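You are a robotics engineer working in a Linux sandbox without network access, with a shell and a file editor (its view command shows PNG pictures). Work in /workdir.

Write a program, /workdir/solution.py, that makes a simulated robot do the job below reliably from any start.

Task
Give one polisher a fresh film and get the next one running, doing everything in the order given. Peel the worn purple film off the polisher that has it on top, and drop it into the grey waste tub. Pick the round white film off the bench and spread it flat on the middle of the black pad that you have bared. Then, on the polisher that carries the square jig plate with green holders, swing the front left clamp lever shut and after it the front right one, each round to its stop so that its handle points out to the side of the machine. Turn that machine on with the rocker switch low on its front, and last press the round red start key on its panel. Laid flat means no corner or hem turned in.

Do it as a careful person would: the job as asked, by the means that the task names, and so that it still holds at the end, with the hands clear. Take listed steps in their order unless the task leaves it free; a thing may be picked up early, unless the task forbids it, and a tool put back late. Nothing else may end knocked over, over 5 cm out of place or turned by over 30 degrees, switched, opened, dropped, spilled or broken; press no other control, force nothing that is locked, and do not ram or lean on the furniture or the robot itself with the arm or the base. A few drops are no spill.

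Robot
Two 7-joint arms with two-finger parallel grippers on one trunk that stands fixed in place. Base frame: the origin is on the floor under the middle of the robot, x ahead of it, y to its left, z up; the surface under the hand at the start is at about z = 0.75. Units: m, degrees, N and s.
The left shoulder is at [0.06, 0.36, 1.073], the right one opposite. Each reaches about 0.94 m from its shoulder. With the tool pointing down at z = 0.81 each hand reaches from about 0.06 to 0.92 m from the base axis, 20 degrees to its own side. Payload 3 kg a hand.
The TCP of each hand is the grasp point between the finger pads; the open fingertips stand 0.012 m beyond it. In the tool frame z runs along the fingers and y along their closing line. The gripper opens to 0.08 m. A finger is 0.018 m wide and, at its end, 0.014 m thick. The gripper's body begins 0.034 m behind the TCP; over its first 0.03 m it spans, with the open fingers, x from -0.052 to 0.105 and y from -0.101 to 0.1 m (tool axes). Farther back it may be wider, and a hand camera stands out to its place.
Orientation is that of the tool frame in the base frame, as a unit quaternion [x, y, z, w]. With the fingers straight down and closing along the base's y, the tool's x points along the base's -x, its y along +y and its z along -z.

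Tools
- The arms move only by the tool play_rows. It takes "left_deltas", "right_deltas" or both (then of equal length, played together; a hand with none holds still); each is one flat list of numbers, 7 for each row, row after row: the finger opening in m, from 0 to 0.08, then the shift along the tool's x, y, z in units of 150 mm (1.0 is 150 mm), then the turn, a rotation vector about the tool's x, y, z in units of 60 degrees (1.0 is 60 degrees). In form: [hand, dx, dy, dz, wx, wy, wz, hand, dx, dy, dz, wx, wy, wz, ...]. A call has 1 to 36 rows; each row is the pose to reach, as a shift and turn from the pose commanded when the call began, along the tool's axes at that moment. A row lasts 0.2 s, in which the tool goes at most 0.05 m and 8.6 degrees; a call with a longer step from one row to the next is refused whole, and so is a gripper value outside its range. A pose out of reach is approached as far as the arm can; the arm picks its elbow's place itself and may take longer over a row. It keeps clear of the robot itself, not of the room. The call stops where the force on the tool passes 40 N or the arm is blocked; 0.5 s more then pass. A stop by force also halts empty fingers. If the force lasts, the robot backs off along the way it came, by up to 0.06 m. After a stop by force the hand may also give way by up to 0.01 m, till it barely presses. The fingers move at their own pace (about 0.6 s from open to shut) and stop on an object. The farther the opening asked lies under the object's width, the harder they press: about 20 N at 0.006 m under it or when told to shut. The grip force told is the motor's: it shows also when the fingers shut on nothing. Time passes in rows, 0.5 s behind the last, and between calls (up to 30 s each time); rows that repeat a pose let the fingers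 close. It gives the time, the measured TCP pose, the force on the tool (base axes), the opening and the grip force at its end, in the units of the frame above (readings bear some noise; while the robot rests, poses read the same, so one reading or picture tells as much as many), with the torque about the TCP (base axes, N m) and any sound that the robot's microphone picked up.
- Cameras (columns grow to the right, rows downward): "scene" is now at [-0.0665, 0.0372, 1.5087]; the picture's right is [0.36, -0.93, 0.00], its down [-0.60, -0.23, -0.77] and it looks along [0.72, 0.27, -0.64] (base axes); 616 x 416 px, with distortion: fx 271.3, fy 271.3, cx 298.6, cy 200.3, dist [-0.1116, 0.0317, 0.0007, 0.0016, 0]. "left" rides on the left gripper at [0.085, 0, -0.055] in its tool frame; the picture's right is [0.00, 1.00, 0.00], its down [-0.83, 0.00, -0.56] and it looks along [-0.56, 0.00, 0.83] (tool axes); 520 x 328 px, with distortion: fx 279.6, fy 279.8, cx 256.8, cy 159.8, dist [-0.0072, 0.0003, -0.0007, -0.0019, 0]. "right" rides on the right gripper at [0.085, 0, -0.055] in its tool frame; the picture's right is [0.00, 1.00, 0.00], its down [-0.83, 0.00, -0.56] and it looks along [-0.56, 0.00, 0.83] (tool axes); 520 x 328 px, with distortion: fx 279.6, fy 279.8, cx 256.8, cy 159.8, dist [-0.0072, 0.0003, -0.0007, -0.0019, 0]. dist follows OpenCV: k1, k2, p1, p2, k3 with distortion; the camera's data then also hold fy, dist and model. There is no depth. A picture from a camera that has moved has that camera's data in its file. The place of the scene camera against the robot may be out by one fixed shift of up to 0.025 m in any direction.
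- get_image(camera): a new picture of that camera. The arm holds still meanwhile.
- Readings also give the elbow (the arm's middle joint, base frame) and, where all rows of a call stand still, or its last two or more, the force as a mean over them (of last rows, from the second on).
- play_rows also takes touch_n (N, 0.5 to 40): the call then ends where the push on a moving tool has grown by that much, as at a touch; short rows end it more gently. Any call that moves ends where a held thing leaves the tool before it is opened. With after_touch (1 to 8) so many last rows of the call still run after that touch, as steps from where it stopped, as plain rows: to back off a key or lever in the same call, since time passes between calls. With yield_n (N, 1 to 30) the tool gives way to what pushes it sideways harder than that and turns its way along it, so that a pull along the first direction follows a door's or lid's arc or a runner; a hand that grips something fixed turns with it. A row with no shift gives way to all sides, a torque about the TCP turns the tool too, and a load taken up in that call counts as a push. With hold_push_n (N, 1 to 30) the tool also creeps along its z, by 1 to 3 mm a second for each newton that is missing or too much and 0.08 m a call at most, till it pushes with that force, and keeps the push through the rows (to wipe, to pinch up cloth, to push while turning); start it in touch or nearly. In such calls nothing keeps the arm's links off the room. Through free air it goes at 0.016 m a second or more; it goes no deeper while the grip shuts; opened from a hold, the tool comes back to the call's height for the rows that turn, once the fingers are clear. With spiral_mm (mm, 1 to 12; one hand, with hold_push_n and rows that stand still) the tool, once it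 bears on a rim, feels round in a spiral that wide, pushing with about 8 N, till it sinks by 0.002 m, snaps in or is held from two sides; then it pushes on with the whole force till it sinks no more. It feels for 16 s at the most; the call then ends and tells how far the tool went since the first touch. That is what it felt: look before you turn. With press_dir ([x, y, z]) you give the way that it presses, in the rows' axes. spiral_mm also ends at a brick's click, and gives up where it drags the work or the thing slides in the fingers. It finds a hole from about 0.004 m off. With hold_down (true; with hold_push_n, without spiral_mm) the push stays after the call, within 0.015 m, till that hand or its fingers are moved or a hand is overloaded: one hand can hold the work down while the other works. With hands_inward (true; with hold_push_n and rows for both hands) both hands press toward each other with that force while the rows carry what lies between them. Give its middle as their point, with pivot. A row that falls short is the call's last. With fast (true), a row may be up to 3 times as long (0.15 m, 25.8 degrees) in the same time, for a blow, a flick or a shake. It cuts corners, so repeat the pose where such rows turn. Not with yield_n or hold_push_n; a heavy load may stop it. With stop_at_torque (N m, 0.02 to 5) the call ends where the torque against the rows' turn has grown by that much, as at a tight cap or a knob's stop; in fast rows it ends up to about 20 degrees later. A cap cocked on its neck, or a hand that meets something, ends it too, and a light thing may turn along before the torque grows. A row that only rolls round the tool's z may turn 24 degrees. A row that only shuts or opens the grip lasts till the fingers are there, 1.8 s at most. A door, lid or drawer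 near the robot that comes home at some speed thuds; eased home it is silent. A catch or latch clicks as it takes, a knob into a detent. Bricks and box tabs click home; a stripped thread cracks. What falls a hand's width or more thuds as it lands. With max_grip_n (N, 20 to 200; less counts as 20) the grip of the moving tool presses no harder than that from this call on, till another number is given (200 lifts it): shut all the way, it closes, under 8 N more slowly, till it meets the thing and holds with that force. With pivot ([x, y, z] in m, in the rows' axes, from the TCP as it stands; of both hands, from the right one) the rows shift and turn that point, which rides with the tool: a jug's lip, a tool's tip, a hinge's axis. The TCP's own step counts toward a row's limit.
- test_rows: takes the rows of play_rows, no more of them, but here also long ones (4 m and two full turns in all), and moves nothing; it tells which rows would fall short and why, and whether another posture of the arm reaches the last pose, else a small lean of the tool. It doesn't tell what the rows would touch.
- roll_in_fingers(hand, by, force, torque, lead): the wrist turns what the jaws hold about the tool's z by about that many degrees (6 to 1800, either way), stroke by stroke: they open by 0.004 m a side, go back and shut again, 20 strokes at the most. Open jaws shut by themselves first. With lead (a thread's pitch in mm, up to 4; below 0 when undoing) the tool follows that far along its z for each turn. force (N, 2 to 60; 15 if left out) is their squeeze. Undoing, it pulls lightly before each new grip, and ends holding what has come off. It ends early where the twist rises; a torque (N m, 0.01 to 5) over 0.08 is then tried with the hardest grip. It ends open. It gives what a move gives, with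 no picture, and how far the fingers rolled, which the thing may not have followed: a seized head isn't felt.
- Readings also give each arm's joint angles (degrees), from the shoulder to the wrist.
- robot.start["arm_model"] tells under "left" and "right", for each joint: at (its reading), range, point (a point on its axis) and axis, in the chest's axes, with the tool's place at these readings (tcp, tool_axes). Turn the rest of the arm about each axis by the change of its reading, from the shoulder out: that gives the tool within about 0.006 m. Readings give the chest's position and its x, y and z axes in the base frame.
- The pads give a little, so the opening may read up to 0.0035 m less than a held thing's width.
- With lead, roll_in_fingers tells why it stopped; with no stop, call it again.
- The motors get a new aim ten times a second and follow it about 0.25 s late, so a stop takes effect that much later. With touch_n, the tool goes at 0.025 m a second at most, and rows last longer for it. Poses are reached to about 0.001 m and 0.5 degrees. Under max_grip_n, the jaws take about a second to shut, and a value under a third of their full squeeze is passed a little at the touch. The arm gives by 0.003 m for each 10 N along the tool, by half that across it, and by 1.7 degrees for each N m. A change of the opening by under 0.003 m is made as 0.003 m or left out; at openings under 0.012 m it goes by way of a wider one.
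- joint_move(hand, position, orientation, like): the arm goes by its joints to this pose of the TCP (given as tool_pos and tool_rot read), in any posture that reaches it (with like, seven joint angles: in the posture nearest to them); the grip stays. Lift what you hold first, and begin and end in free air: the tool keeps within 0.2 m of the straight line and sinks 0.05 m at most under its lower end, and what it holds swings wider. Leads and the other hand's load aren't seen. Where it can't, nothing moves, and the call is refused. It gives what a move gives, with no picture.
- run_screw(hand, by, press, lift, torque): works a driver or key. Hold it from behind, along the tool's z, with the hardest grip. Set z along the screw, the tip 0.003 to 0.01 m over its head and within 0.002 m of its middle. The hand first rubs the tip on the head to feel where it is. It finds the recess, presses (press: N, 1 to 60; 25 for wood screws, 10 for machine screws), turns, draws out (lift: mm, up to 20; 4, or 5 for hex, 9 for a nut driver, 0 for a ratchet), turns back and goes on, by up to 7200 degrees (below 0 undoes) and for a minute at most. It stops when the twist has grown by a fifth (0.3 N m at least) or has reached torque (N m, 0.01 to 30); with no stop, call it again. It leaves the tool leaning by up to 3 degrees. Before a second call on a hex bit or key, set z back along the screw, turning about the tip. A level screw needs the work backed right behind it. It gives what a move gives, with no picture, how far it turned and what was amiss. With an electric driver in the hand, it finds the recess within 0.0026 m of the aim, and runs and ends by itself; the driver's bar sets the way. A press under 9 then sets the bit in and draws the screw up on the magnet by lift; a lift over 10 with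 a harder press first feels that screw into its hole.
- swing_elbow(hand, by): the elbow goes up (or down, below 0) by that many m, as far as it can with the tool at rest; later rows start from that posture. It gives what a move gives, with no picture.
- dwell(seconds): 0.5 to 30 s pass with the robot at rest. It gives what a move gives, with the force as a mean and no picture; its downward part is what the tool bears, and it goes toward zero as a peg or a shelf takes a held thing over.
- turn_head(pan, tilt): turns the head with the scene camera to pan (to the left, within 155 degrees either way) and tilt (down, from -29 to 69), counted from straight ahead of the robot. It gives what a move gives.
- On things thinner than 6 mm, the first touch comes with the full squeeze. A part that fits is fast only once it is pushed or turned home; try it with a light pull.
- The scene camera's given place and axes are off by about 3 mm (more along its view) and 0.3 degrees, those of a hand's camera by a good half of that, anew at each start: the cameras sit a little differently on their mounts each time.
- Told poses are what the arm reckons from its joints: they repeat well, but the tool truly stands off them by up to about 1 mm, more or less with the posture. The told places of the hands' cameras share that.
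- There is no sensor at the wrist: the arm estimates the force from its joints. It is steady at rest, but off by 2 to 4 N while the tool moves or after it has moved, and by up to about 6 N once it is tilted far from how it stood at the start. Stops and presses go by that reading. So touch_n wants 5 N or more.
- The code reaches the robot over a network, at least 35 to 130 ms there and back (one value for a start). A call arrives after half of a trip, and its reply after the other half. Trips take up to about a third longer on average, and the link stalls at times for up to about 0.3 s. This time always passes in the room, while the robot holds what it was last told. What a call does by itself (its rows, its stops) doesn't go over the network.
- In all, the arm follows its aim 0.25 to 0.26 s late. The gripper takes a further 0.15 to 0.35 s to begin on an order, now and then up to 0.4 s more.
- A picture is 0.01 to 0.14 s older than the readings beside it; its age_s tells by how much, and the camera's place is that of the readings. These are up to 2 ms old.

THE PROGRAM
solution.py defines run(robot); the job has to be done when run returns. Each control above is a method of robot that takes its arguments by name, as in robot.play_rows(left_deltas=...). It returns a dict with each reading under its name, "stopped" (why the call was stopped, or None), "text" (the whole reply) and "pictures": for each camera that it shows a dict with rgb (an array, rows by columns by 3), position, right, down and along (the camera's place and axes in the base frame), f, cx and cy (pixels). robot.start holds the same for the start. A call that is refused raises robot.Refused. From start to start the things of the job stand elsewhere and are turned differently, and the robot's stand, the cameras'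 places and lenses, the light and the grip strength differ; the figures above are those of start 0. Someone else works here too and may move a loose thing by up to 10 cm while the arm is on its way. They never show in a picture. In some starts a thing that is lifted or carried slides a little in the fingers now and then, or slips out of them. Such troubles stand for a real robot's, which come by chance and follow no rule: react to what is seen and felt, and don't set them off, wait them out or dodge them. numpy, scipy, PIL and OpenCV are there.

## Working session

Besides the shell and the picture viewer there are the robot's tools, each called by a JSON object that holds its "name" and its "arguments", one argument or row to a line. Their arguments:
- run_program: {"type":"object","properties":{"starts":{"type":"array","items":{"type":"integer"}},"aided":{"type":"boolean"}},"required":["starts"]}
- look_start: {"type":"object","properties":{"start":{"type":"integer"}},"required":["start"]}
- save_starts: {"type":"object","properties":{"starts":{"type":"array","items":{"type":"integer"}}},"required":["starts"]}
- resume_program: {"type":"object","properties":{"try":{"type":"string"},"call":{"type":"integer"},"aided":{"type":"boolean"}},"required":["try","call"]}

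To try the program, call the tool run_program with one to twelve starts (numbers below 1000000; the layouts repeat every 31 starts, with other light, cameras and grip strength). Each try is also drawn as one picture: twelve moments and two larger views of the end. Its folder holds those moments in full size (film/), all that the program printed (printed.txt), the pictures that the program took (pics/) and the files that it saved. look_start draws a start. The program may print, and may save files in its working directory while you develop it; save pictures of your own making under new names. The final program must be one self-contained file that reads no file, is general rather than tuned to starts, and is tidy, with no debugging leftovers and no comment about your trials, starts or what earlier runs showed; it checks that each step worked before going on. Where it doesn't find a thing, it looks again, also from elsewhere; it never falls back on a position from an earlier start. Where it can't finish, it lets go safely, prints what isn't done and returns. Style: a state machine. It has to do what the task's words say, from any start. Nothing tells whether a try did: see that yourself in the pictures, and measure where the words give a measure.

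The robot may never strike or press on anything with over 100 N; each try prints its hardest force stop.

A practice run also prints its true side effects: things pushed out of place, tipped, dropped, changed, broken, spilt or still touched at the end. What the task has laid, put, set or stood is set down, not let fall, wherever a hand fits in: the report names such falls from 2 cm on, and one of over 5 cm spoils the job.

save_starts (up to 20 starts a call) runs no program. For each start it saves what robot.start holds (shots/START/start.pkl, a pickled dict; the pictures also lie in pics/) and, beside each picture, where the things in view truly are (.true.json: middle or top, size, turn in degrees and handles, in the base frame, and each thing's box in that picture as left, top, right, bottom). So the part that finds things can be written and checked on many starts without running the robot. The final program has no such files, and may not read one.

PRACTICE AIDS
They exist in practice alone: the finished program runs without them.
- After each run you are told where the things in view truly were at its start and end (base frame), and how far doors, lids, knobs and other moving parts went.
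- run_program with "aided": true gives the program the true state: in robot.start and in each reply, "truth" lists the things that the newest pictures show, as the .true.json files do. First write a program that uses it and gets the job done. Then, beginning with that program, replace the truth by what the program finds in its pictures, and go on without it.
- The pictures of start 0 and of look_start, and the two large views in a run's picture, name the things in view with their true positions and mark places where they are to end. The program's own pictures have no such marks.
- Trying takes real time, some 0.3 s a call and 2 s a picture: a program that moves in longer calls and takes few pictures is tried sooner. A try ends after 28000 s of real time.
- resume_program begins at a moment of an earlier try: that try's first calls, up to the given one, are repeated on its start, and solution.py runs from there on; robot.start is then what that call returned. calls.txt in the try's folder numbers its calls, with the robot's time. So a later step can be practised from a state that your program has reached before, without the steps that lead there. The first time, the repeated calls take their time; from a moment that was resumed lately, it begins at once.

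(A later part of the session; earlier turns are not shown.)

{"name": "run_program", "arguments": {
  "starts": [310,311,312,313,314,315]
}}

```text
start 310: the program ran to its end; ended at 187 s after 124 calls; force stops 0; side effects: none; picture: runs/058_start310/film.png
truly, at the start (base frame, m): polishing film middle [0.762, 0.419, 1.019], its own corners [[0.717, 0.464, 1.019], [0.717, 0.374, 1.019], [0.807, 0.374, 1.019], [0.807, 0.464, 1.019]], 100% lying open; waste water tub middle [0.478, 0.047, 0.8], turned 105.0 degrees; polishing film middle [0.49, 0.4, 0.75], its own corners [[0.445, 0.445, 0.75], [0.445, 0.355, 0.75], [0.535, 0.355, 0.75], [0.535, 0.445, 0.75]], 100% lying open; first polisher pad seat top [0.762, 0.419, 1.019], turned -90.0 degrees; front left clamp lever middle [0.658, 0.014, 1.043], turned to 115.0 degrees (shut 0.0, open 115.0); front right clamp lever middle [0.652, -0.162, 1.043], turned to 115.0 degrees (shut 0.0, open 115.0); mains switch middle [0.589, -0.152, 0.785], turned to -12.0 degrees (shut -12.0, open 12.0); start key middle [0.609, -0.125, 0.87], slid to -0.0 (shut 0.0, open 0.001); green-holder polishing jig middle [0.761, -0.073, 1.029], turned -91.0 degrees; back right clamp lever middle [0.851, -0.181, 1.043], turned to 0.0 degrees (shut 0.0, open 115.0); front right clamp lever middle [0.647, 0.324, 1.043], turned to 112.0 degrees (shut 0.0, open 115.0); clear key middle [0.609, -0.103, 0.87], slid to -0.0 (shut 0.0, open 0.001); front left clamp lever middle [0.651, 0.501, 1.043], turned to 115.0 degrees (shut 0.0, open 115.0); jog key middle [0.61, -0.08, 0.87], slid to -0.0 (shut 0.0, open 0.001); down key middle [0.61, -0.058, 0.87], slid to -0.0 (shut 0.0, open 0.001); back left clamp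 lever middle [0.858, 0.034, 1.043], turned to 0.0 degrees (shut 0.0, open 115.0)
truly, at the end (base frame, m): polishing film middle [0.475, 0.051, 0.765], its own corners [[0.478, 0.112, 0.77], [0.416, 0.052, 0.773], [0.473, -0.009, 0.754], [0.535, 0.046, 0.757]], 97% lying open; waste water tub middle [0.478, 0.047, 0.8], turned 105.0 degrees; polishing film middle [0.762, 0.42, 1.019], its own corners [[0.717, 0.464, 1.019], [0.718, 0.375, 1.019], [0.808, 0.376, 1.019], [0.807, 0.465, 1.019]], 100% lying open; first polisher pad seat top [0.762, 0.419, 1.019], turned -90.0 degrees; front left clamp lever middle [0.664, 0.036, 1.043], turned to 0.0 degrees (shut 0.0, open 115.0); front right clamp lever middle [0.669, -0.179, 1.043], turned to 0.0 degrees (shut 0.0, open 115.0); mains switch middle [0.589, -0.152, 0.785], turned to 12.0 degrees (shut -12.0, open 12.0); start key middle [0.609, -0.125, 0.87], slid to -0.0 (shut 0.0, open 0.001); front right clamp lever middle [0.647, 0.324, 1.043], turned to 112.0 degrees (shut 0.0, open 115.0); front left clamp lever middle [0.651, 0.501, 1.043], turned to 115.0 degrees (shut 0.0, open 115.0); rubber polishing pad middle [0.762, 0.419, 1.016], turned -90.0 degrees; platen middle [0.762, 0.419, 1.008], turned to 0.0 degrees (shut 0.0, open 360.0); start key middle [0.604, 0.361, 0.87], slid to -0.0 (shut 0.0, open 0.001); back right clamp lever middle [0.863, 0.325, 1.043], turned to 115.0 degrees (shut 0.0, open 115.0); back left clamp lever middle [0.861, 0.502, 1.043], turned to 115.0 degrees (shut 0.0, open 115.0); bottle cap middle [0.613, 0.117, 0.902], turned -70.0 degrees
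truly, parts that move: front left clamp lever turns from 0 (shut) to 115 (open) degrees: 115 at the start, -0 to 115 on the way, 0 at the end; front right clamp lever turns from 0 (shut) to 115 (open) degrees: 115 at the start, -0 to 115 on the way, 0 at the end; mains switch turns from -12 (shut) to 12 (open) degrees: -12 at the start, -12 to 12 on the way, 12 at the end; start key slides from 0 (shut) to 1 (open) mm: -0 at the start, -0 to 1.2 on the way, -0 at the end; back right clamp lever turns from 0 (shut) to 115 (open) degrees: 0 at the start, 0 to 115 on the way, 115 at the end; front right clamp lever turns from 0 (shut) to 115 (open) degrees: 112 at the start, 112 to 112 on the way, 112 at the end; clear key slides from 0 (shut) to 1 (open) mm: -0 at the start, -0 to -0 on the way, -0 at the end; front left clamp lever turns from 0 (shut) to 115 (open) degrees: 115 at the start, 115 to 115 on the way, 115 at the end
The job is done.

start 311: the program ran to its end; ended at 177 s after 106 calls; force stops 0; side effects: none; picture: runs/058_start311/film.png
truly, at the start (base frame, m): polishing film middle [0.762, 0.469, 1.019], its own corners [[0.717, 0.514, 1.019], [0.717, 0.424, 1.019], [0.807, 0.424, 1.019], [0.807, 0.514, 1.019]], 100% lying open; waste water tub middle [0.455, 0.167, 0.8], turned -83.0 degrees; polishing film middle [0.49, 0.45, 0.75], its own corners [[0.445, 0.495, 0.75], [0.445, 0.405, 0.75], [0.535, 0.405, 0.75], [0.535, 0.495, 0.75]], 100% lying open; first polisher pad seat top [0.762, 0.469, 1.019], turned -90.0 degrees; front left clamp lever middle [0.658, 0.064, 1.043], turned to 115.0 degrees (shut 0.0, open 115.0); front right clamp lever middle [0.652, -0.112, 1.043], turned to 115.0 degrees (shut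 0.0, open 115.0); mains switch middle [0.589, -0.102, 0.785], turned to -12.0 degrees (shut -12.0, open 12.0); start key middle [0.609, -0.075, 0.87], slid to -0.0 (shut 0.0, open 0.001); front right clamp lever middle [0.647, 0.374, 1.043], turned to 112.0 degrees (shut 0.0, open 115.0); front left clamp lever middle [0.651, 0.551, 1.043], turned to 115.0 degrees (shut 0.0, open 115.0); rubber polishing pad middle [0.762, 0.469, 1.016], turned -90.0 degrees; platen middle [0.762, 0.469, 1.008], turned to -0.0 degrees (shut 0.0, open 360.0); back right clamp lever middle [0.863, 0.375, 1.043], turned to 115.0 degrees (shut 0.0, open 115.0); green-holder polishing jig middle [0.761, -0.023, 1.029], turned -91.0 degrees
truly, at the end (base frame, m): polishing film middle [0.458, 0.165, 0.761], its own corners [[0.486, 0.22, 0.755], [0.403, 0.192, 0.757], [0.433, 0.109, 0.754], [0.513, 0.138, 0.773]], 100% lying open; waste water tub middle [0.455, 0.167, 0.8], turned -83.0 degrees; polishing film middle [0.761, 0.469, 1.02], its own corners [[0.721, 0.518, 1.019], [0.712, 0.429, 1.023], [0.801, 0.419, 1.02], [0.811, 0.508, 1.019]], 100% lying open; first polisher pad seat top [0.762, 0.469, 1.019], turned -90.0 degrees; front left clamp lever middle [0.664, 0.086, 1.043], turned to 0.0 degrees (shut 0.0, open 115.0); front right clamp lever middle [0.669, -0.129, 1.043], turned to 0.0 degrees (shut 0.0, open 115.0); mains switch middle [0.589, -0.102, 0.785], turned to 12.0 degrees (shut -12.0, open 12.0); start key middle [0.609, -0.075, 0.87], slid to -0.0 (shut 0.0, open 0.001); front right clamp lever middle [0.647, 0.374, 1.043], turned to 112.0 degrees (shut 0.0, open 115.0); front left clamp lever middle [0.651, 0.551, 1.043], turned to 115.0 degrees (shut 0.0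, open 115.0); rubber polishing pad middle [0.762, 0.469, 1.016], turned -90.0 degrees; platen middle [0.762, 0.469, 1.008], turned to -0.0 degrees (shut 0.0, open 360.0); start key middle [0.604, 0.411, 0.87], slid to -0.0 (shut 0.0, open 0.001); clear key middle [0.604, 0.434, 0.87], slid to -0.0 (shut 0.0, open 0.001); jog key middle [0.604, 0.456, 0.87], slid to -0.0 (shut 0.0, open 0.001); down key middle [0.604, 0.479, 0.87], slid to -0.0 (shut 0.0, open 0.001)
truly, parts that move: front left clamp lever turns from 0 (shut) to 115 (open) degrees: 115 at the start, -0 to 115 on the way, 0 at the end; front right clamp lever turns from 0 (shut) to 115 (open) degrees: 115 at the start, -0 to 115 on the way, 0 at the end; mains switch turns from -12 (shut) to 12 (open) degrees: -12 at the start, -12 to 12 on the way, 12 at the end; start key slides from 0 (shut) to 1 (open) mm: -0 at the start, -0 to 1.2 on the way, -0 at the end; front right clamp lever turns from 0 (shut) to 115 (open) degrees: 112 at the start, 112 to 112 on the way, 112 at the end; front left clamp lever turns from 0 (shut) to 115 (open) degrees: 115 at the start, 115 to 115 on the way, 115 at the end; platen turns from 0 (shut) to 360 (open) degrees: -0 at the start, -6931.6 to -0 on the way, -0 at the end; back right clamp lever turns from 0 (shut) to 115 (open) degrees: 115 at the start, 0 to 115 on the way, 0 at the end
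The job is done.

start 312: the program ran to its end; ended at 189 s after 116 calls; force stops 0; side effects: none; picture: runs/058_start312/film.png
truly, at the start (base frame, m): polishing film middle [0.612, 0.419, 1.019], its own corners [[0.567, 0.464, 1.019], [0.567, 0.374, 1.019], [0.657, 0.374, 1.019], [0.657, 0.464, 1.019]], 100% lying open; waste water tub middle [0.309, 0.083, 0.8], turned 88.0 degrees; polishing film middle [0.34, 0.4, 0.75], its own corners [[0.295, 0.445, 0.75], [0.295, 0.355, 0.75], [0.385, 0.355, 0.75], [0.385, 0.445, 0.75]], 100% lying open; first polisher pad seat top [0.612, 0.419, 1.019], turned -90.0 degrees; front left clamp lever middle [0.508, 0.014, 1.043], turned to 115.0 degrees (shut 0.0, open 115.0); front right clamp lever middle [0.502, -0.162, 1.043], turned to 115.0 degrees (shut 0.0, open 115.0); mains switch middle [0.439, -0.152, 0.785], turned to -12.0 degrees (shut -12.0, open 12.0); start key middle [0.459, -0.125, 0.87], slid to -0.0 (shut 0.0, open 0.001); green-holder polishing jig middle [0.611, -0.073, 1.029], turned -91.0 degrees; front right clamp lever middle [0.497, 0.324, 1.043], turned to 112.0 degrees (shut 0.0, open 115.0); back right clamp lever middle [0.701, -0.181, 1.043], turned to 0.0 degrees (shut 0.0, open 115.0); back left clamp lever middle [0.708, 0.034, 1.043], turned to 0.0 degrees (shut 0.0, open 115.0); back right clamp lever middle [0.713, 0.325, 1.043], turned to 115.0 degrees (shut 0.0, open 115.0); rubber polishing pad middle [0.612, 0.419, 1.016], turned -90.0 degrees; front left clamp lever middle [0.501, 0.501, 1.043], turned to 115.0 degrees (shut 0.0, open 115.0); platen middle [0.612, 0.419, 1.008], turned to -0.0 degrees (shut 0.0, open 360.0)
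truly, at the end (base frame, m): polishing film middle [0.309, 0.076, 0.765], its own corners [[0.262, 0.04, 0.754], [0.343, 0.026, 0.757], [0.356, 0.113, 0.759], [0.273, 0.125, 0.768]], 99% lying open; waste water tub middle [0.309, 0.083, 0.8], turned 88.0 degrees; polishing film middle [0.614, 0.417, 1.02], its own corners [[0.566, 0.459, 1.02], [0.571, 0.37, 1.019], [0.661, 0.375, 1.019], [0.656, 0.464, 1.022]], 100% lying open; first polisher pad seat top [0.612, 0.419, 1.019], turned -90.0 degrees; front left clamp lever middle [0.514, 0.036, 1.043], turned to 0.0 degrees (shut 0.0, open 115.0); front right clamp lever middle [0.519, -0.179, 1.043], turned to 0.0 degrees (shut 0.0, open 115.0); mains switch middle [0.439, -0.152, 0.785], turned to 12.0 degrees (shut -12.0, open 12.0); start key middle [0.459, -0.125, 0.87], slid to -0.0 (shut 0.0, open 0.001); front right clamp lever middle [0.497, 0.324, 1.043], turned to 112.0 degrees (shut 0.0, open 115.0); front left clamp lever middle [0.501, 0.501, 1.043], turned to 115.0 degrees (shut 0.0, open 115.0); rubber polishing pad middle [0.612, 0.419, 1.016], turned -90.0 degrees; platen middle [0.612, 0.419, 1.008], turned to -0.0 degrees (shut 0.0, open 360.0); bottle cap middle [0.56, -0.505, 0.902], turned -70.0 degrees; front left clamp lever middle [0.667, -0.765, 1.043], turned to 115.0 degrees (shut 0.0, open 115.0); start key middle [0.454, 0.361, 0.87], slid to -0.0 (shut 0.0, open 0.001); clear key middle [0.454, 0.384, 0.87], slid to -0.0 (shut 0.0, open 0.001)
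truly, parts that move: front left clamp lever turns from 0 (shut) to 115 (open) degrees: 115 at the start, -0 to 115 on the way, 0 at the end; front right clamp lever turns from 0 (shut) to 115 (open) degrees: 115 at the start, -0 to 115 on the way, 0 at the end; mains switch turns from -12 (shut) to 12 (open) degrees: -12 at the start, -12 to 12 on the way, 12 at the end; start key slides from 0 (shut) to 1 (open) mm: -0 at the start, -0 to 1.2 on the way, -0 at the end; front right clamp lever turns from 0 (shut) to 115 (open) degrees: 112 at the start, 112 to 112 on the way, 112 at the end; back right clamp lever turns from 0 (shut) to 115 (open) degrees: 0 at the start, 0 to 0 on the way, 0 at the end; back left clamp lever turns from 0 (shut) to 115 (open) degrees: 0 at the start, 0 to 115 on the way, 0 at the end; back right clamp lever turns from 0 (shut) to 115 (open) degrees: 115 at the start, 115 to 115 on the way, 115 at the end
The job is done.

start 313: the program ran to its end; ended at 166 s after 104 calls; force stops 0; side effects: none; picture: runs/058_start313/film.png
truly, at the start (base frame, m): polishing film middle [0.712, 0.369, 1.019], its own corners [[0.667, 0.414, 1.019], [0.667, 0.324, 1.019], [0.757, 0.324, 1.019], [0.757, 0.414, 1.019]], 100% lying open; waste water tub middle [0.427, 0.15, 0.8], turned -90.0 degrees; polishing film middle [0.44, 0.35, 0.75], its own corners [[0.395, 0.395, 0.75], [0.395, 0.305, 0.75], [0.485, 0.305, 0.75], [0.485, 0.395, 0.75]], 100% lying open; first polisher pad seat top [0.712, 0.369, 1.019], turned -90.0 degrees; front left clamp lever middle [0.608, -0.036, 1.043], turned to 115.0 degrees (shut 0.0, open 115.0); front right clamp lever middle [0.602, -0.212, 1.043], turned to 115.0 degrees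 (shut 0.0, open 115.0); mains switch middle [0.539, -0.202, 0.785], turned to -12.0 degrees (shut -12.0, open 12.0); start key middle [0.559, -0.175, 0.87], slid to -0.0 (shut 0.0, open 0.001); front right clamp lever middle [0.597, 0.274, 1.043], turned to 112.0 degrees (shut 0.0, open 115.0); front left clamp lever middle [0.601, 0.451, 1.043], turned to 115.0 degrees (shut 0.0, open 115.0); rubber polishing pad middle [0.712, 0.369, 1.016], turned -90.0 degrees; platen middle [0.712, 0.369, 1.008], turned to -0.0 degrees (shut 0.0, open 360.0); green-holder polishing jig middle [0.711, -0.123, 1.029], turned -91.0 degrees; back right clamp lever middle [0.813, 0.275, 1.043], turned to 115.0 degrees (shut 0.0, open 115.0)
truly, at the end (base frame, m): polishing film middle [0.426, 0.155, 0.774], its own corners [[0.413, 0.213, 0.768], [0.367, 0.148, 0.794], [0.429, 0.098, 0.754], [0.485, 0.163, 0.754]], 97% lying open; waste water tub middle [0.427, 0.15, 0.8], turned -90.0 degrees; polishing film middle [0.711, 0.369, 1.019], its own corners [[0.665, 0.412, 1.019], [0.668, 0.322, 1.019], [0.758, 0.325, 1.019], [0.755, 0.415, 1.019]], 100% lying open; first polisher pad seat top [0.712, 0.369, 1.019], turned -90.0 degrees; front left clamp lever middle [0.614, -0.014, 1.043], turned to 0.0 degrees (shut 0.0, open 115.0); front right clamp lever middle [0.619, -0.229, 1.043], turned to 0.0 degrees (shut 0.0, open 115.0); mains switch middle [0.539, -0.202, 0.785], turned to 12.0 degrees (shut -12.0, open 12.0); start key middle [0.559, -0.175, 0.87], slid to -0.0 (shut 0.0, open 0.001); front right clamp lever middle [0.597, 0.274, 1.043], turned to 112.0 degrees (shut 0.0, open 115.0); front left clamp lever middle [0.601, 0.451, 1.043], turned to 115.0 degrees (shut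 0.0, open 115.0); rubber polishing pad middle [0.712, 0.369, 1.016], turned -90.0 degrees; platen middle [0.712, 0.369, 1.008], turned to -0.0 degrees (shut 0.0, open 360.0); start key middle [0.554, 0.311, 0.87], slid to -0.0 (shut 0.0, open 0.001); clear key middle [0.554, 0.334, 0.87], slid to -0.0 (shut 0.0, open 0.001); jog key middle [0.554, 0.356, 0.87], slid to -0.0 (shut 0.0, open 0.001); down key middle [0.554, 0.379, 0.87], slid to -0.0 (shut 0.0, open 0.001)
truly, parts that move: front left clamp lever turns from 0 (shut) to 115 (open) degrees: 115 at the start, -0 to 115 on the way, 0 at the end; front right clamp lever turns from 0 (shut) to 115 (open) degrees: 115 at the start, -0 to 115 on the way, 0 at the end; mains switch turns from -12 (shut) to 12 (open) degrees: -12 at the start, -12 to 12 on the way, 12 at the end; start key slides from 0 (shut) to 1 (open) mm: -0 at the start, -0 to 1.2 on the way, -0 at the end; front right clamp lever turns from 0 (shut) to 115 (open) degrees: 112 at the start, 112 to 112 on the way, 112 at the end; front left clamp lever turns from 0 (shut) to 115 (open) degrees: 115 at the start, 115 to 115 on the way, 115 at the end; platen turns from 0 (shut) to 360 (open) degrees: -0 at the start, -6648.1 to -0 on the way, -0 at the end; back right clamp lever turns from 0 (shut) to 115 (open) degrees: 115 at the start, 0 to 115 on the way, 0 at the end
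The job is done.

start 314: the program ran to its end; ended at 181 s after 104 calls; force stops 0; side effects: none; picture: runs/058_start314/film.png
truly, at the start (base frame, m): polishing film middle [0.712, 0.419, 1.019], its own corners [[0.667, 0.464, 1.019], [0.667, 0.374, 1.019], [0.757, 0.374, 1.019], [0.757, 0.464, 1.019]], 100% lying open; waste water tub middle [0.403, 0.146, 0.8], turned -88.0 degrees; polishing film middle [0.44, 0.4, 0.75], its own corners [[0.395, 0.445, 0.75], [0.395, 0.355, 0.75], [0.485, 0.355, 0.75], [0.485, 0.445, 0.75]], 100% lying open; first polisher pad seat top [0.712, 0.419, 1.019], turned -90.0 degrees; front left clamp lever middle [0.608, 0.014, 1.043], turned to 115.0 degrees (shut 0.0, open 115.0); front right clamp lever middle [0.602, -0.162, 1.043], turned to 115.0 degrees (shut 0.0, open 115.0); mains switch middle [0.539, -0.152, 0.785], turned to -12.0 degrees (shut -12.0, open 12.0); start key middle [0.559, -0.125, 0.87], slid to -0.0 (shut 0.0, open 0.001); front right clamp lever middle [0.597, 0.324, 1.043], turned to 112.0 degrees (shut 0.0, open 115.0); green-holder polishing jig middle [0.711, -0.073, 1.029], turned -91.0 degrees; back right clamp lever middle [0.801, -0.181, 1.043], turned to 0.0 degrees (shut 0.0, open 115.0); front left clamp lever middle [0.601, 0.501, 1.043], turned to 115.0 degrees (shut 0.0, open 115.0); back left clamp lever middle [0.808, 0.034, 1.043], turned to 0.0 degrees (shut 0.0, open 115.0); rubber polishing pad middle [0.712, 0.419, 1.016], turned -90.0 degrees; platen middle [0.712, 0.419, 1.008], turned to -0.0 degrees (shut 0.0, open 360.0); back right clamp lever middle [0.813, 0.325, 1.043], turned to 115.0 degrees (shut 0.0, open 115.0)
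truly, at the end (base frame, m): polishing film middle [0.404, 0.14, 0.766], its own corners [[0.436, 0.188, 0.756], [0.359, 0.181, 0.765], [0.367, 0.092, 0.754], [0.451, 0.101, 0.761]], 98% lying open; waste water tub middle [0.403, 0.146, 0.8], turned -88.0 degrees; polishing film middle [0.712, 0.419, 1.019], its own corners [[0.665, 0.463, 1.019], [0.668, 0.373, 1.019], [0.758, 0.376, 1.02], [0.755, 0.466, 1.019]], 100% lying open; first polisher pad seat top [0.712, 0.419, 1.019], turned -90.0 degrees; front left clamp lever middle [0.614, 0.036, 1.043], turned to 0.0 degrees (shut 0.0, open 115.0); front right clamp lever middle [0.619, -0.179, 1.043], turned to 0.0 degrees (shut 0.0, open 115.0); mains switch middle [0.539, -0.152, 0.785], turned to 12.0 degrees (shut -12.0, open 12.0); start key middle [0.559, -0.125, 0.87], slid to -0.0 (shut 0.0, open 0.001); front right clamp lever middle [0.597, 0.324, 1.043], turned to 112.0 degrees (shut 0.0, open 115.0); front left clamp lever middle [0.601, 0.501, 1.043], turned to 115.0 degrees (shut 0.0, open 115.0); rubber polishing pad middle [0.712, 0.419, 1.016], turned -90.0 degrees; platen middle [0.712, 0.419, 1.008], turned to 0.0 degrees (shut 0.0, open 360.0); start key middle [0.554, 0.361, 0.87], slid to -0.0 (shut 0.0, open 0.001); back right clamp lever middle [0.813, 0.325, 1.043], turned to 115.0 degrees (shut 0.0, open 115.0); back left clamp lever middle [0.811, 0.502, 1.043], turned to 115.0 degrees (shut 0.0, open 115.0); bottle cap middle [0.66, -0.505, 0.902], turned -70.0 degrees
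truly, parts that move: front left clamp lever turns from 0 (shut) to 115 (open) degrees: 115 at the start, -0 to 115 on the way, 0 at the end; front right clamp lever turns from 0 (shut) to 115 (open) degrees: 115 at the start, -0 to 115 on the way, 0 at the end; mains switch turns from -12 (shut) to 12 (open) degrees: -12 at the start, -12 to 12 on the way, 12 at the end; start key slides from 0 (shut) to 1 (open) mm: -0 at the start, -0 to 1.2 on the way, -0 at the end; front right clamp lever turns from 0 (shut) to 115 (open) degrees: 112 at the start, 112 to 112 on the way, 112 at the end; back right clamp lever turns from 0 (shut) to 115 (open) degrees: 0 at the start, 0 to 0 on the way, 0 at the end; front left clamp lever turns from 0 (shut) to 115 (open) degrees: 115 at the start, 115 to 115 on the way, 115 at the end; back left clamp lever turns from 0 (shut) to 115 (open) degrees: 0 at the start, 0 to 115 on the way, 115 at the end
The job is done.

start 315: the program ran to its end; ended at 196 s after 123 calls; force stops 0; side effects: none; picture: runs/058_start315/film.png
truly, at the start (base frame, m): polishing film middle [0.662, 0.419, 1.019], its own corners [[0.617, 0.464, 1.019], [0.617, 0.374, 1.019], [0.707, 0.374, 1.019], [0.707, 0.464, 1.019]], 100% lying open; waste water tub middle [0.359, 0.064, 0.8], turned 3.0 degrees; polishing film middle [0.39, 0.4, 0.75], its own corners [[0.345, 0.445, 0.75], [0.345, 0.355, 0.75], [0.435, 0.355, 0.75], [0.435, 0.445, 0.75]], 100% lying open; first polisher pad seat top [0.662, 0.419, 1.019], turned -90.0 degrees; front left clamp lever middle [0.558, 0.014, 1.043], turned to 115.0 degrees (shut 0.0, open 115.0); front right clamp lever middle [0.552, -0.162, 1.043], turned to 115.0 degrees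 (shut 0.0, open 115.0); mains switch middle [0.489, -0.152, 0.785], turned to -12.0 degrees (shut -12.0, open 12.0); start key middle [0.509, -0.125, 0.87], slid to -0.0 (shut 0.0, open 0.001); green-holder polishing jig middle [0.661, -0.072, 1.029], turned -91.0 degrees; back right clamp lever middle [0.751, -0.181, 1.043], turned to 0.0 degrees (shut 0.0, open 115.0); front right clamp lever middle [0.547, 0.324, 1.043], turned to 112.0 degrees (shut 0.0, open 115.0); back left clamp lever middle [0.758, 0.034, 1.043], turned to 0.0 degrees (shut 0.0, open 115.0); front left clamp lever middle [0.551, 0.501, 1.043], turned to 115.0 degrees (shut 0.0, open 115.0); rubber polishing pad middle [0.662, 0.419, 1.016], turned -90.0 degrees; back right clamp lever middle [0.763, 0.326, 1.043], turned to 115.0 degrees (shut 0.0, open 115.0); platen middle [0.662, 0.419, 1.008], turned to -0.0 degrees (shut 0.0, open 360.0)
truly, at the end (base frame, m): polishing film middle [0.357, 0.066, 0.763], its own corners [[0.318, 0.115, 0.764], [0.309, 0.027, 0.754], [0.397, 0.021, 0.754], [0.405, 0.105, 0.773]], 100% lying open; waste water tub middle [0.359, 0.064, 0.8], turned 3.0 degrees; polishing film middle [0.661, 0.419, 1.019], its own corners [[0.614, 0.462, 1.019], [0.619, 0.372, 1.019], [0.708, 0.377, 1.019], [0.704, 0.466, 1.019]], 100% lying open; first polisher pad seat top [0.662, 0.419, 1.019], turned -90.0 degrees; front left clamp lever middle [0.564, 0.036, 1.043], turned to 0.0 degrees (shut 0.0, open 115.0); front right clamp lever middle [0.569, -0.179, 1.043], turned to 0.0 degrees (shut 0.0, open 115.0); mains switch middle [0.489, -0.152, 0.785], turned to 12.0 degrees (shut -12.0, open 12.0); start key middle [0.509, -0.125, 0.87], slid to -0.0 (shut 0.0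, open 0.001); front right clamp lever middle [0.547, 0.324, 1.043], turned to 112.0 degrees (shut 0.0, open 115.0); front left clamp lever middle [0.551, 0.501, 1.043], turned to 115.0 degrees (shut 0.0, open 115.0); rubber polishing pad middle [0.662, 0.419, 1.016], turned -90.0 degrees; platen middle [0.662, 0.419, 1.008], turned to -0.0 degrees (shut 0.0, open 360.0); start key middle [0.504, 0.362, 0.87], slid to -0.0 (shut 0.0, open 0.001); clear key middle [0.504, 0.384, 0.87], slid to -0.0 (shut 0.0, open 0.001); jog key middle [0.504, 0.406, 0.87], slid to -0.0 (shut 0.0, open 0.001); down key middle [0.504, 0.429, 0.87], slid to -0.0 (shut 0.0, open 0.001)
truly, parts that move: front left clamp lever turns from 0 (shut) to 115 (open) degrees: 115 at the start, -0 to 115 on the way, 0 at the end; front right clamp lever turns from 0 (shut) to 115 (open) degrees: 115 at the start, -0 to 115 on the way, 0 at the end; mains switch turns from -12 (shut) to 12 (open) degrees: -12 at the start, -12 to 12 on the way, 12 at the end; start key slides from 0 (shut) to 1 (open) mm: -0 at the start, -0 to 1.2 on the way, -0 at the end; back right clamp lever turns from 0 (shut) to 115 (open) degrees: 0 at the start, 0 to 0 on the way, 0 at the end; front right clamp lever turns from 0 (shut) to 115 (open) degrees: 112 at the start, 112 to 112 on the way, 112 at the end; back left clamp lever turns from 0 (shut) to 115 (open) degrees: 0 at the start, 0 to 115 on the way, 0 at the end; front left clamp lever turns from 0 (shut) to 115 (open) degrees: 115 at the start, 115 to 115 on the way, 115 at the end
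The job is done.
```

View /workdir/runs/058_start310/film.png

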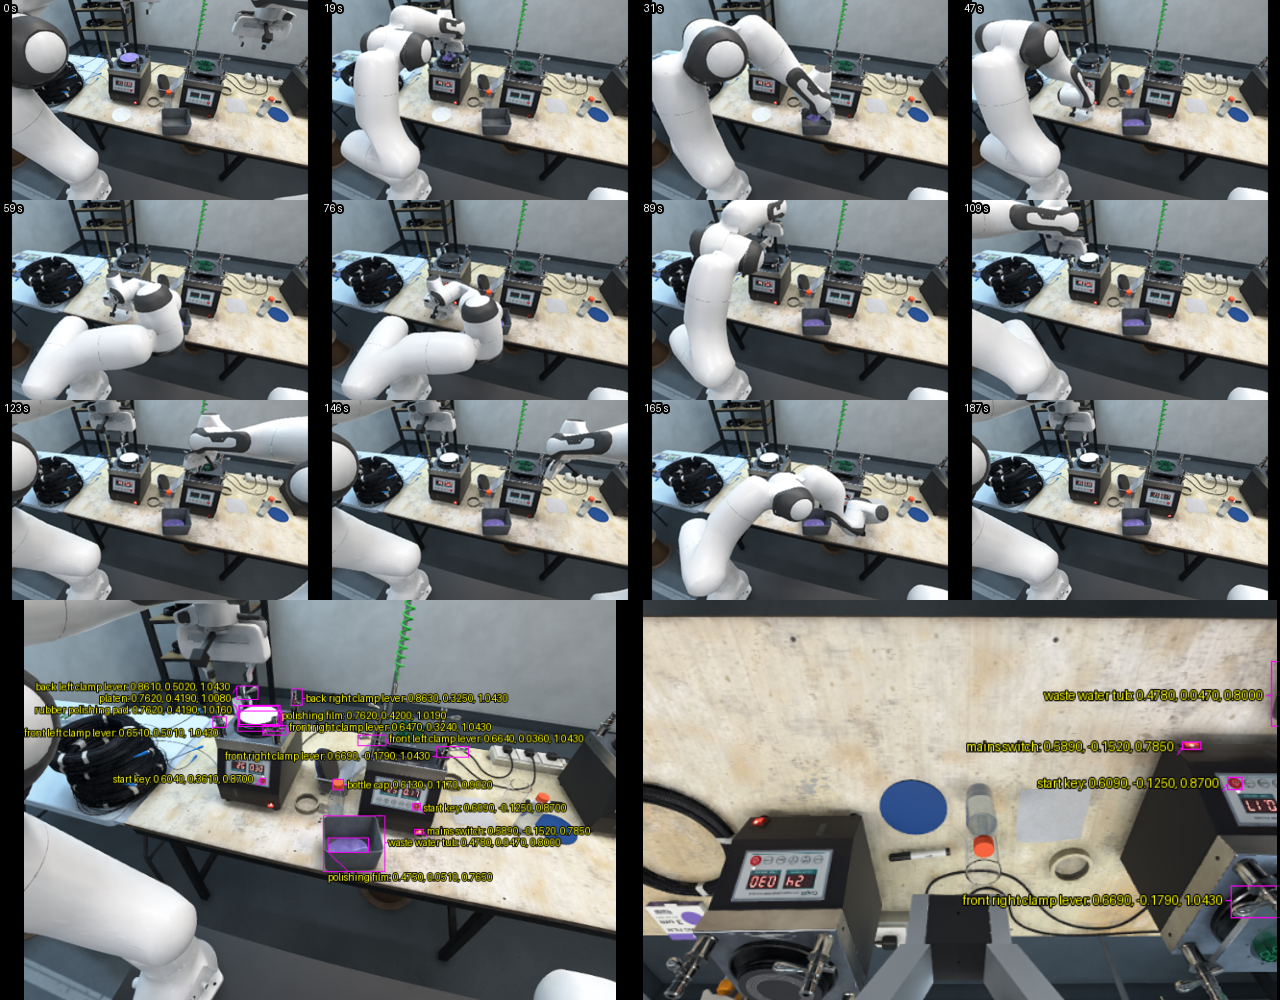

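```bash
cd /workdir; for s in 310 311 312 313 314 315; do ls runs/058_start$s/pics/*.png | tail -2; done; cat runs/058_start310/calls.txt | cut -c1-150 | head -130 | awk 'NR<=130{print}' | cut -c1-60 | head -70
```

```text
runs/058_start310/pics/146_left.png
runs/058_start310/pics/148_left.png
runs/058_start311/pics/128_left.png
runs/058_start311/pics/130_left.png
runs/058_start312/pics/139_left.png
runs/058_start312/pics/141_left.png
runs/058_start313/pics/123_left.png
runs/058_start313/pics/125_left.png
runs/058_start314/pics/126_left.png
runs/058_start314/pics/128_left.png
runs/058_start315/pics/145_left.png
runs/058_start315/pics/147_left.png
1 2.8 s play_rows
2 4.8 s play_rows
3 6.4 s play_rows
4 6.5 s get_image
5 7.8 s play_rows
6 9.8 s play_rows
7 9.9 s get_image
8 11.3 s play_rows
9 13.2 s play_rows
10 15.0 s play_rows
11 16.2 s play_rows
12 17.4 s play_rows
13 19.2 s play_rows
14 20.3 s play_rows
15 21.7 s play_rows
16 23.8 s play_rows
17 25.4 s play_rows
18 25.5 s get_image
19 29.5 s play_rows
20 31.5 s play_rows
21 31.6 s get_image
22 32.8 s play_rows
23 34.2 s play_rows
24 35.2 s play_rows
25 36.8 s play_rows
26 38.8 s play_rows
27 38.8 s get_image
28 42.2 s play_rows
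29 42.3 s get_image
30 44.2 s play_rows
31 46.2 s play_rows
32 46.2 s get_image
33 47.3 s play_rows
34 50.1 s swing_elbow
35 51.3 s play_rows
36 53.0 s play_rows
37 53.1 s get_image
38 54.9 s play_rows
39 55.0 s get_image
40 56.2 s play_rows
41 57.4 s play_rows
42 57.5 s get_image
43 58.5 s play_rows
44 59.5 s swing_elbow
45 60.7 s play_rows
46 62.5 s play_rows
47 62.6 s get_image
48 64.2 s play_rows
49 64.4 s get_image
50 66.0 s play_rows
51 67.2 s play_rows
52 67.2 s get_image
53 68.3 s play_rows
54 69.5 s play_rows
55 71.2 s play_rows
56 71.3 s get_image
57 73.2 s play_rows
58 73.3 s get_image
59 75.5 s play_rows
60 76.8 s play_rows
61 78.2 s play_rows
62 79.4 s play_rows
63 79.5 s get_image
64 81.9 s swing_elbow
65 84.0 s play_rows
66 86.6 s play_rows
67 89.4 s play_rows
68 91.6 s play_rows
69 93.0 s play_rows
70 94.1 s play_rows
```

```bash
cd /workdir; cat > dev/timers.py <<'E'
import sys, glob, re
from PIL import Image, ImageDraw
ds = sorted(glob.glob('/workdir/runs/%s_start*' % sys.argv[1]))
W = Image.new('RGB', (4 * 330, 190 * ((len(ds) + 1) // 2)))
for i, d in enumerate(ds):
    ps = sorted(glob.glob(d + '/pics/*_left.png'))[-2:]
    for j, p in enumerate(ps):
        im = Image.open(p).rotate(180).crop((95, 120, 425, 310))
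        ImageDraw.Draw(im).text((4, 4), d.split('_')[-1], fill='yellow')
        W.paste(im, (330 * (2 * (i % 2) + j), 190 * (i // 2)))
W.save('/workdir/dev/m1.png')
E
python3 dev/timers.py 058
```

```text
(no output)
```

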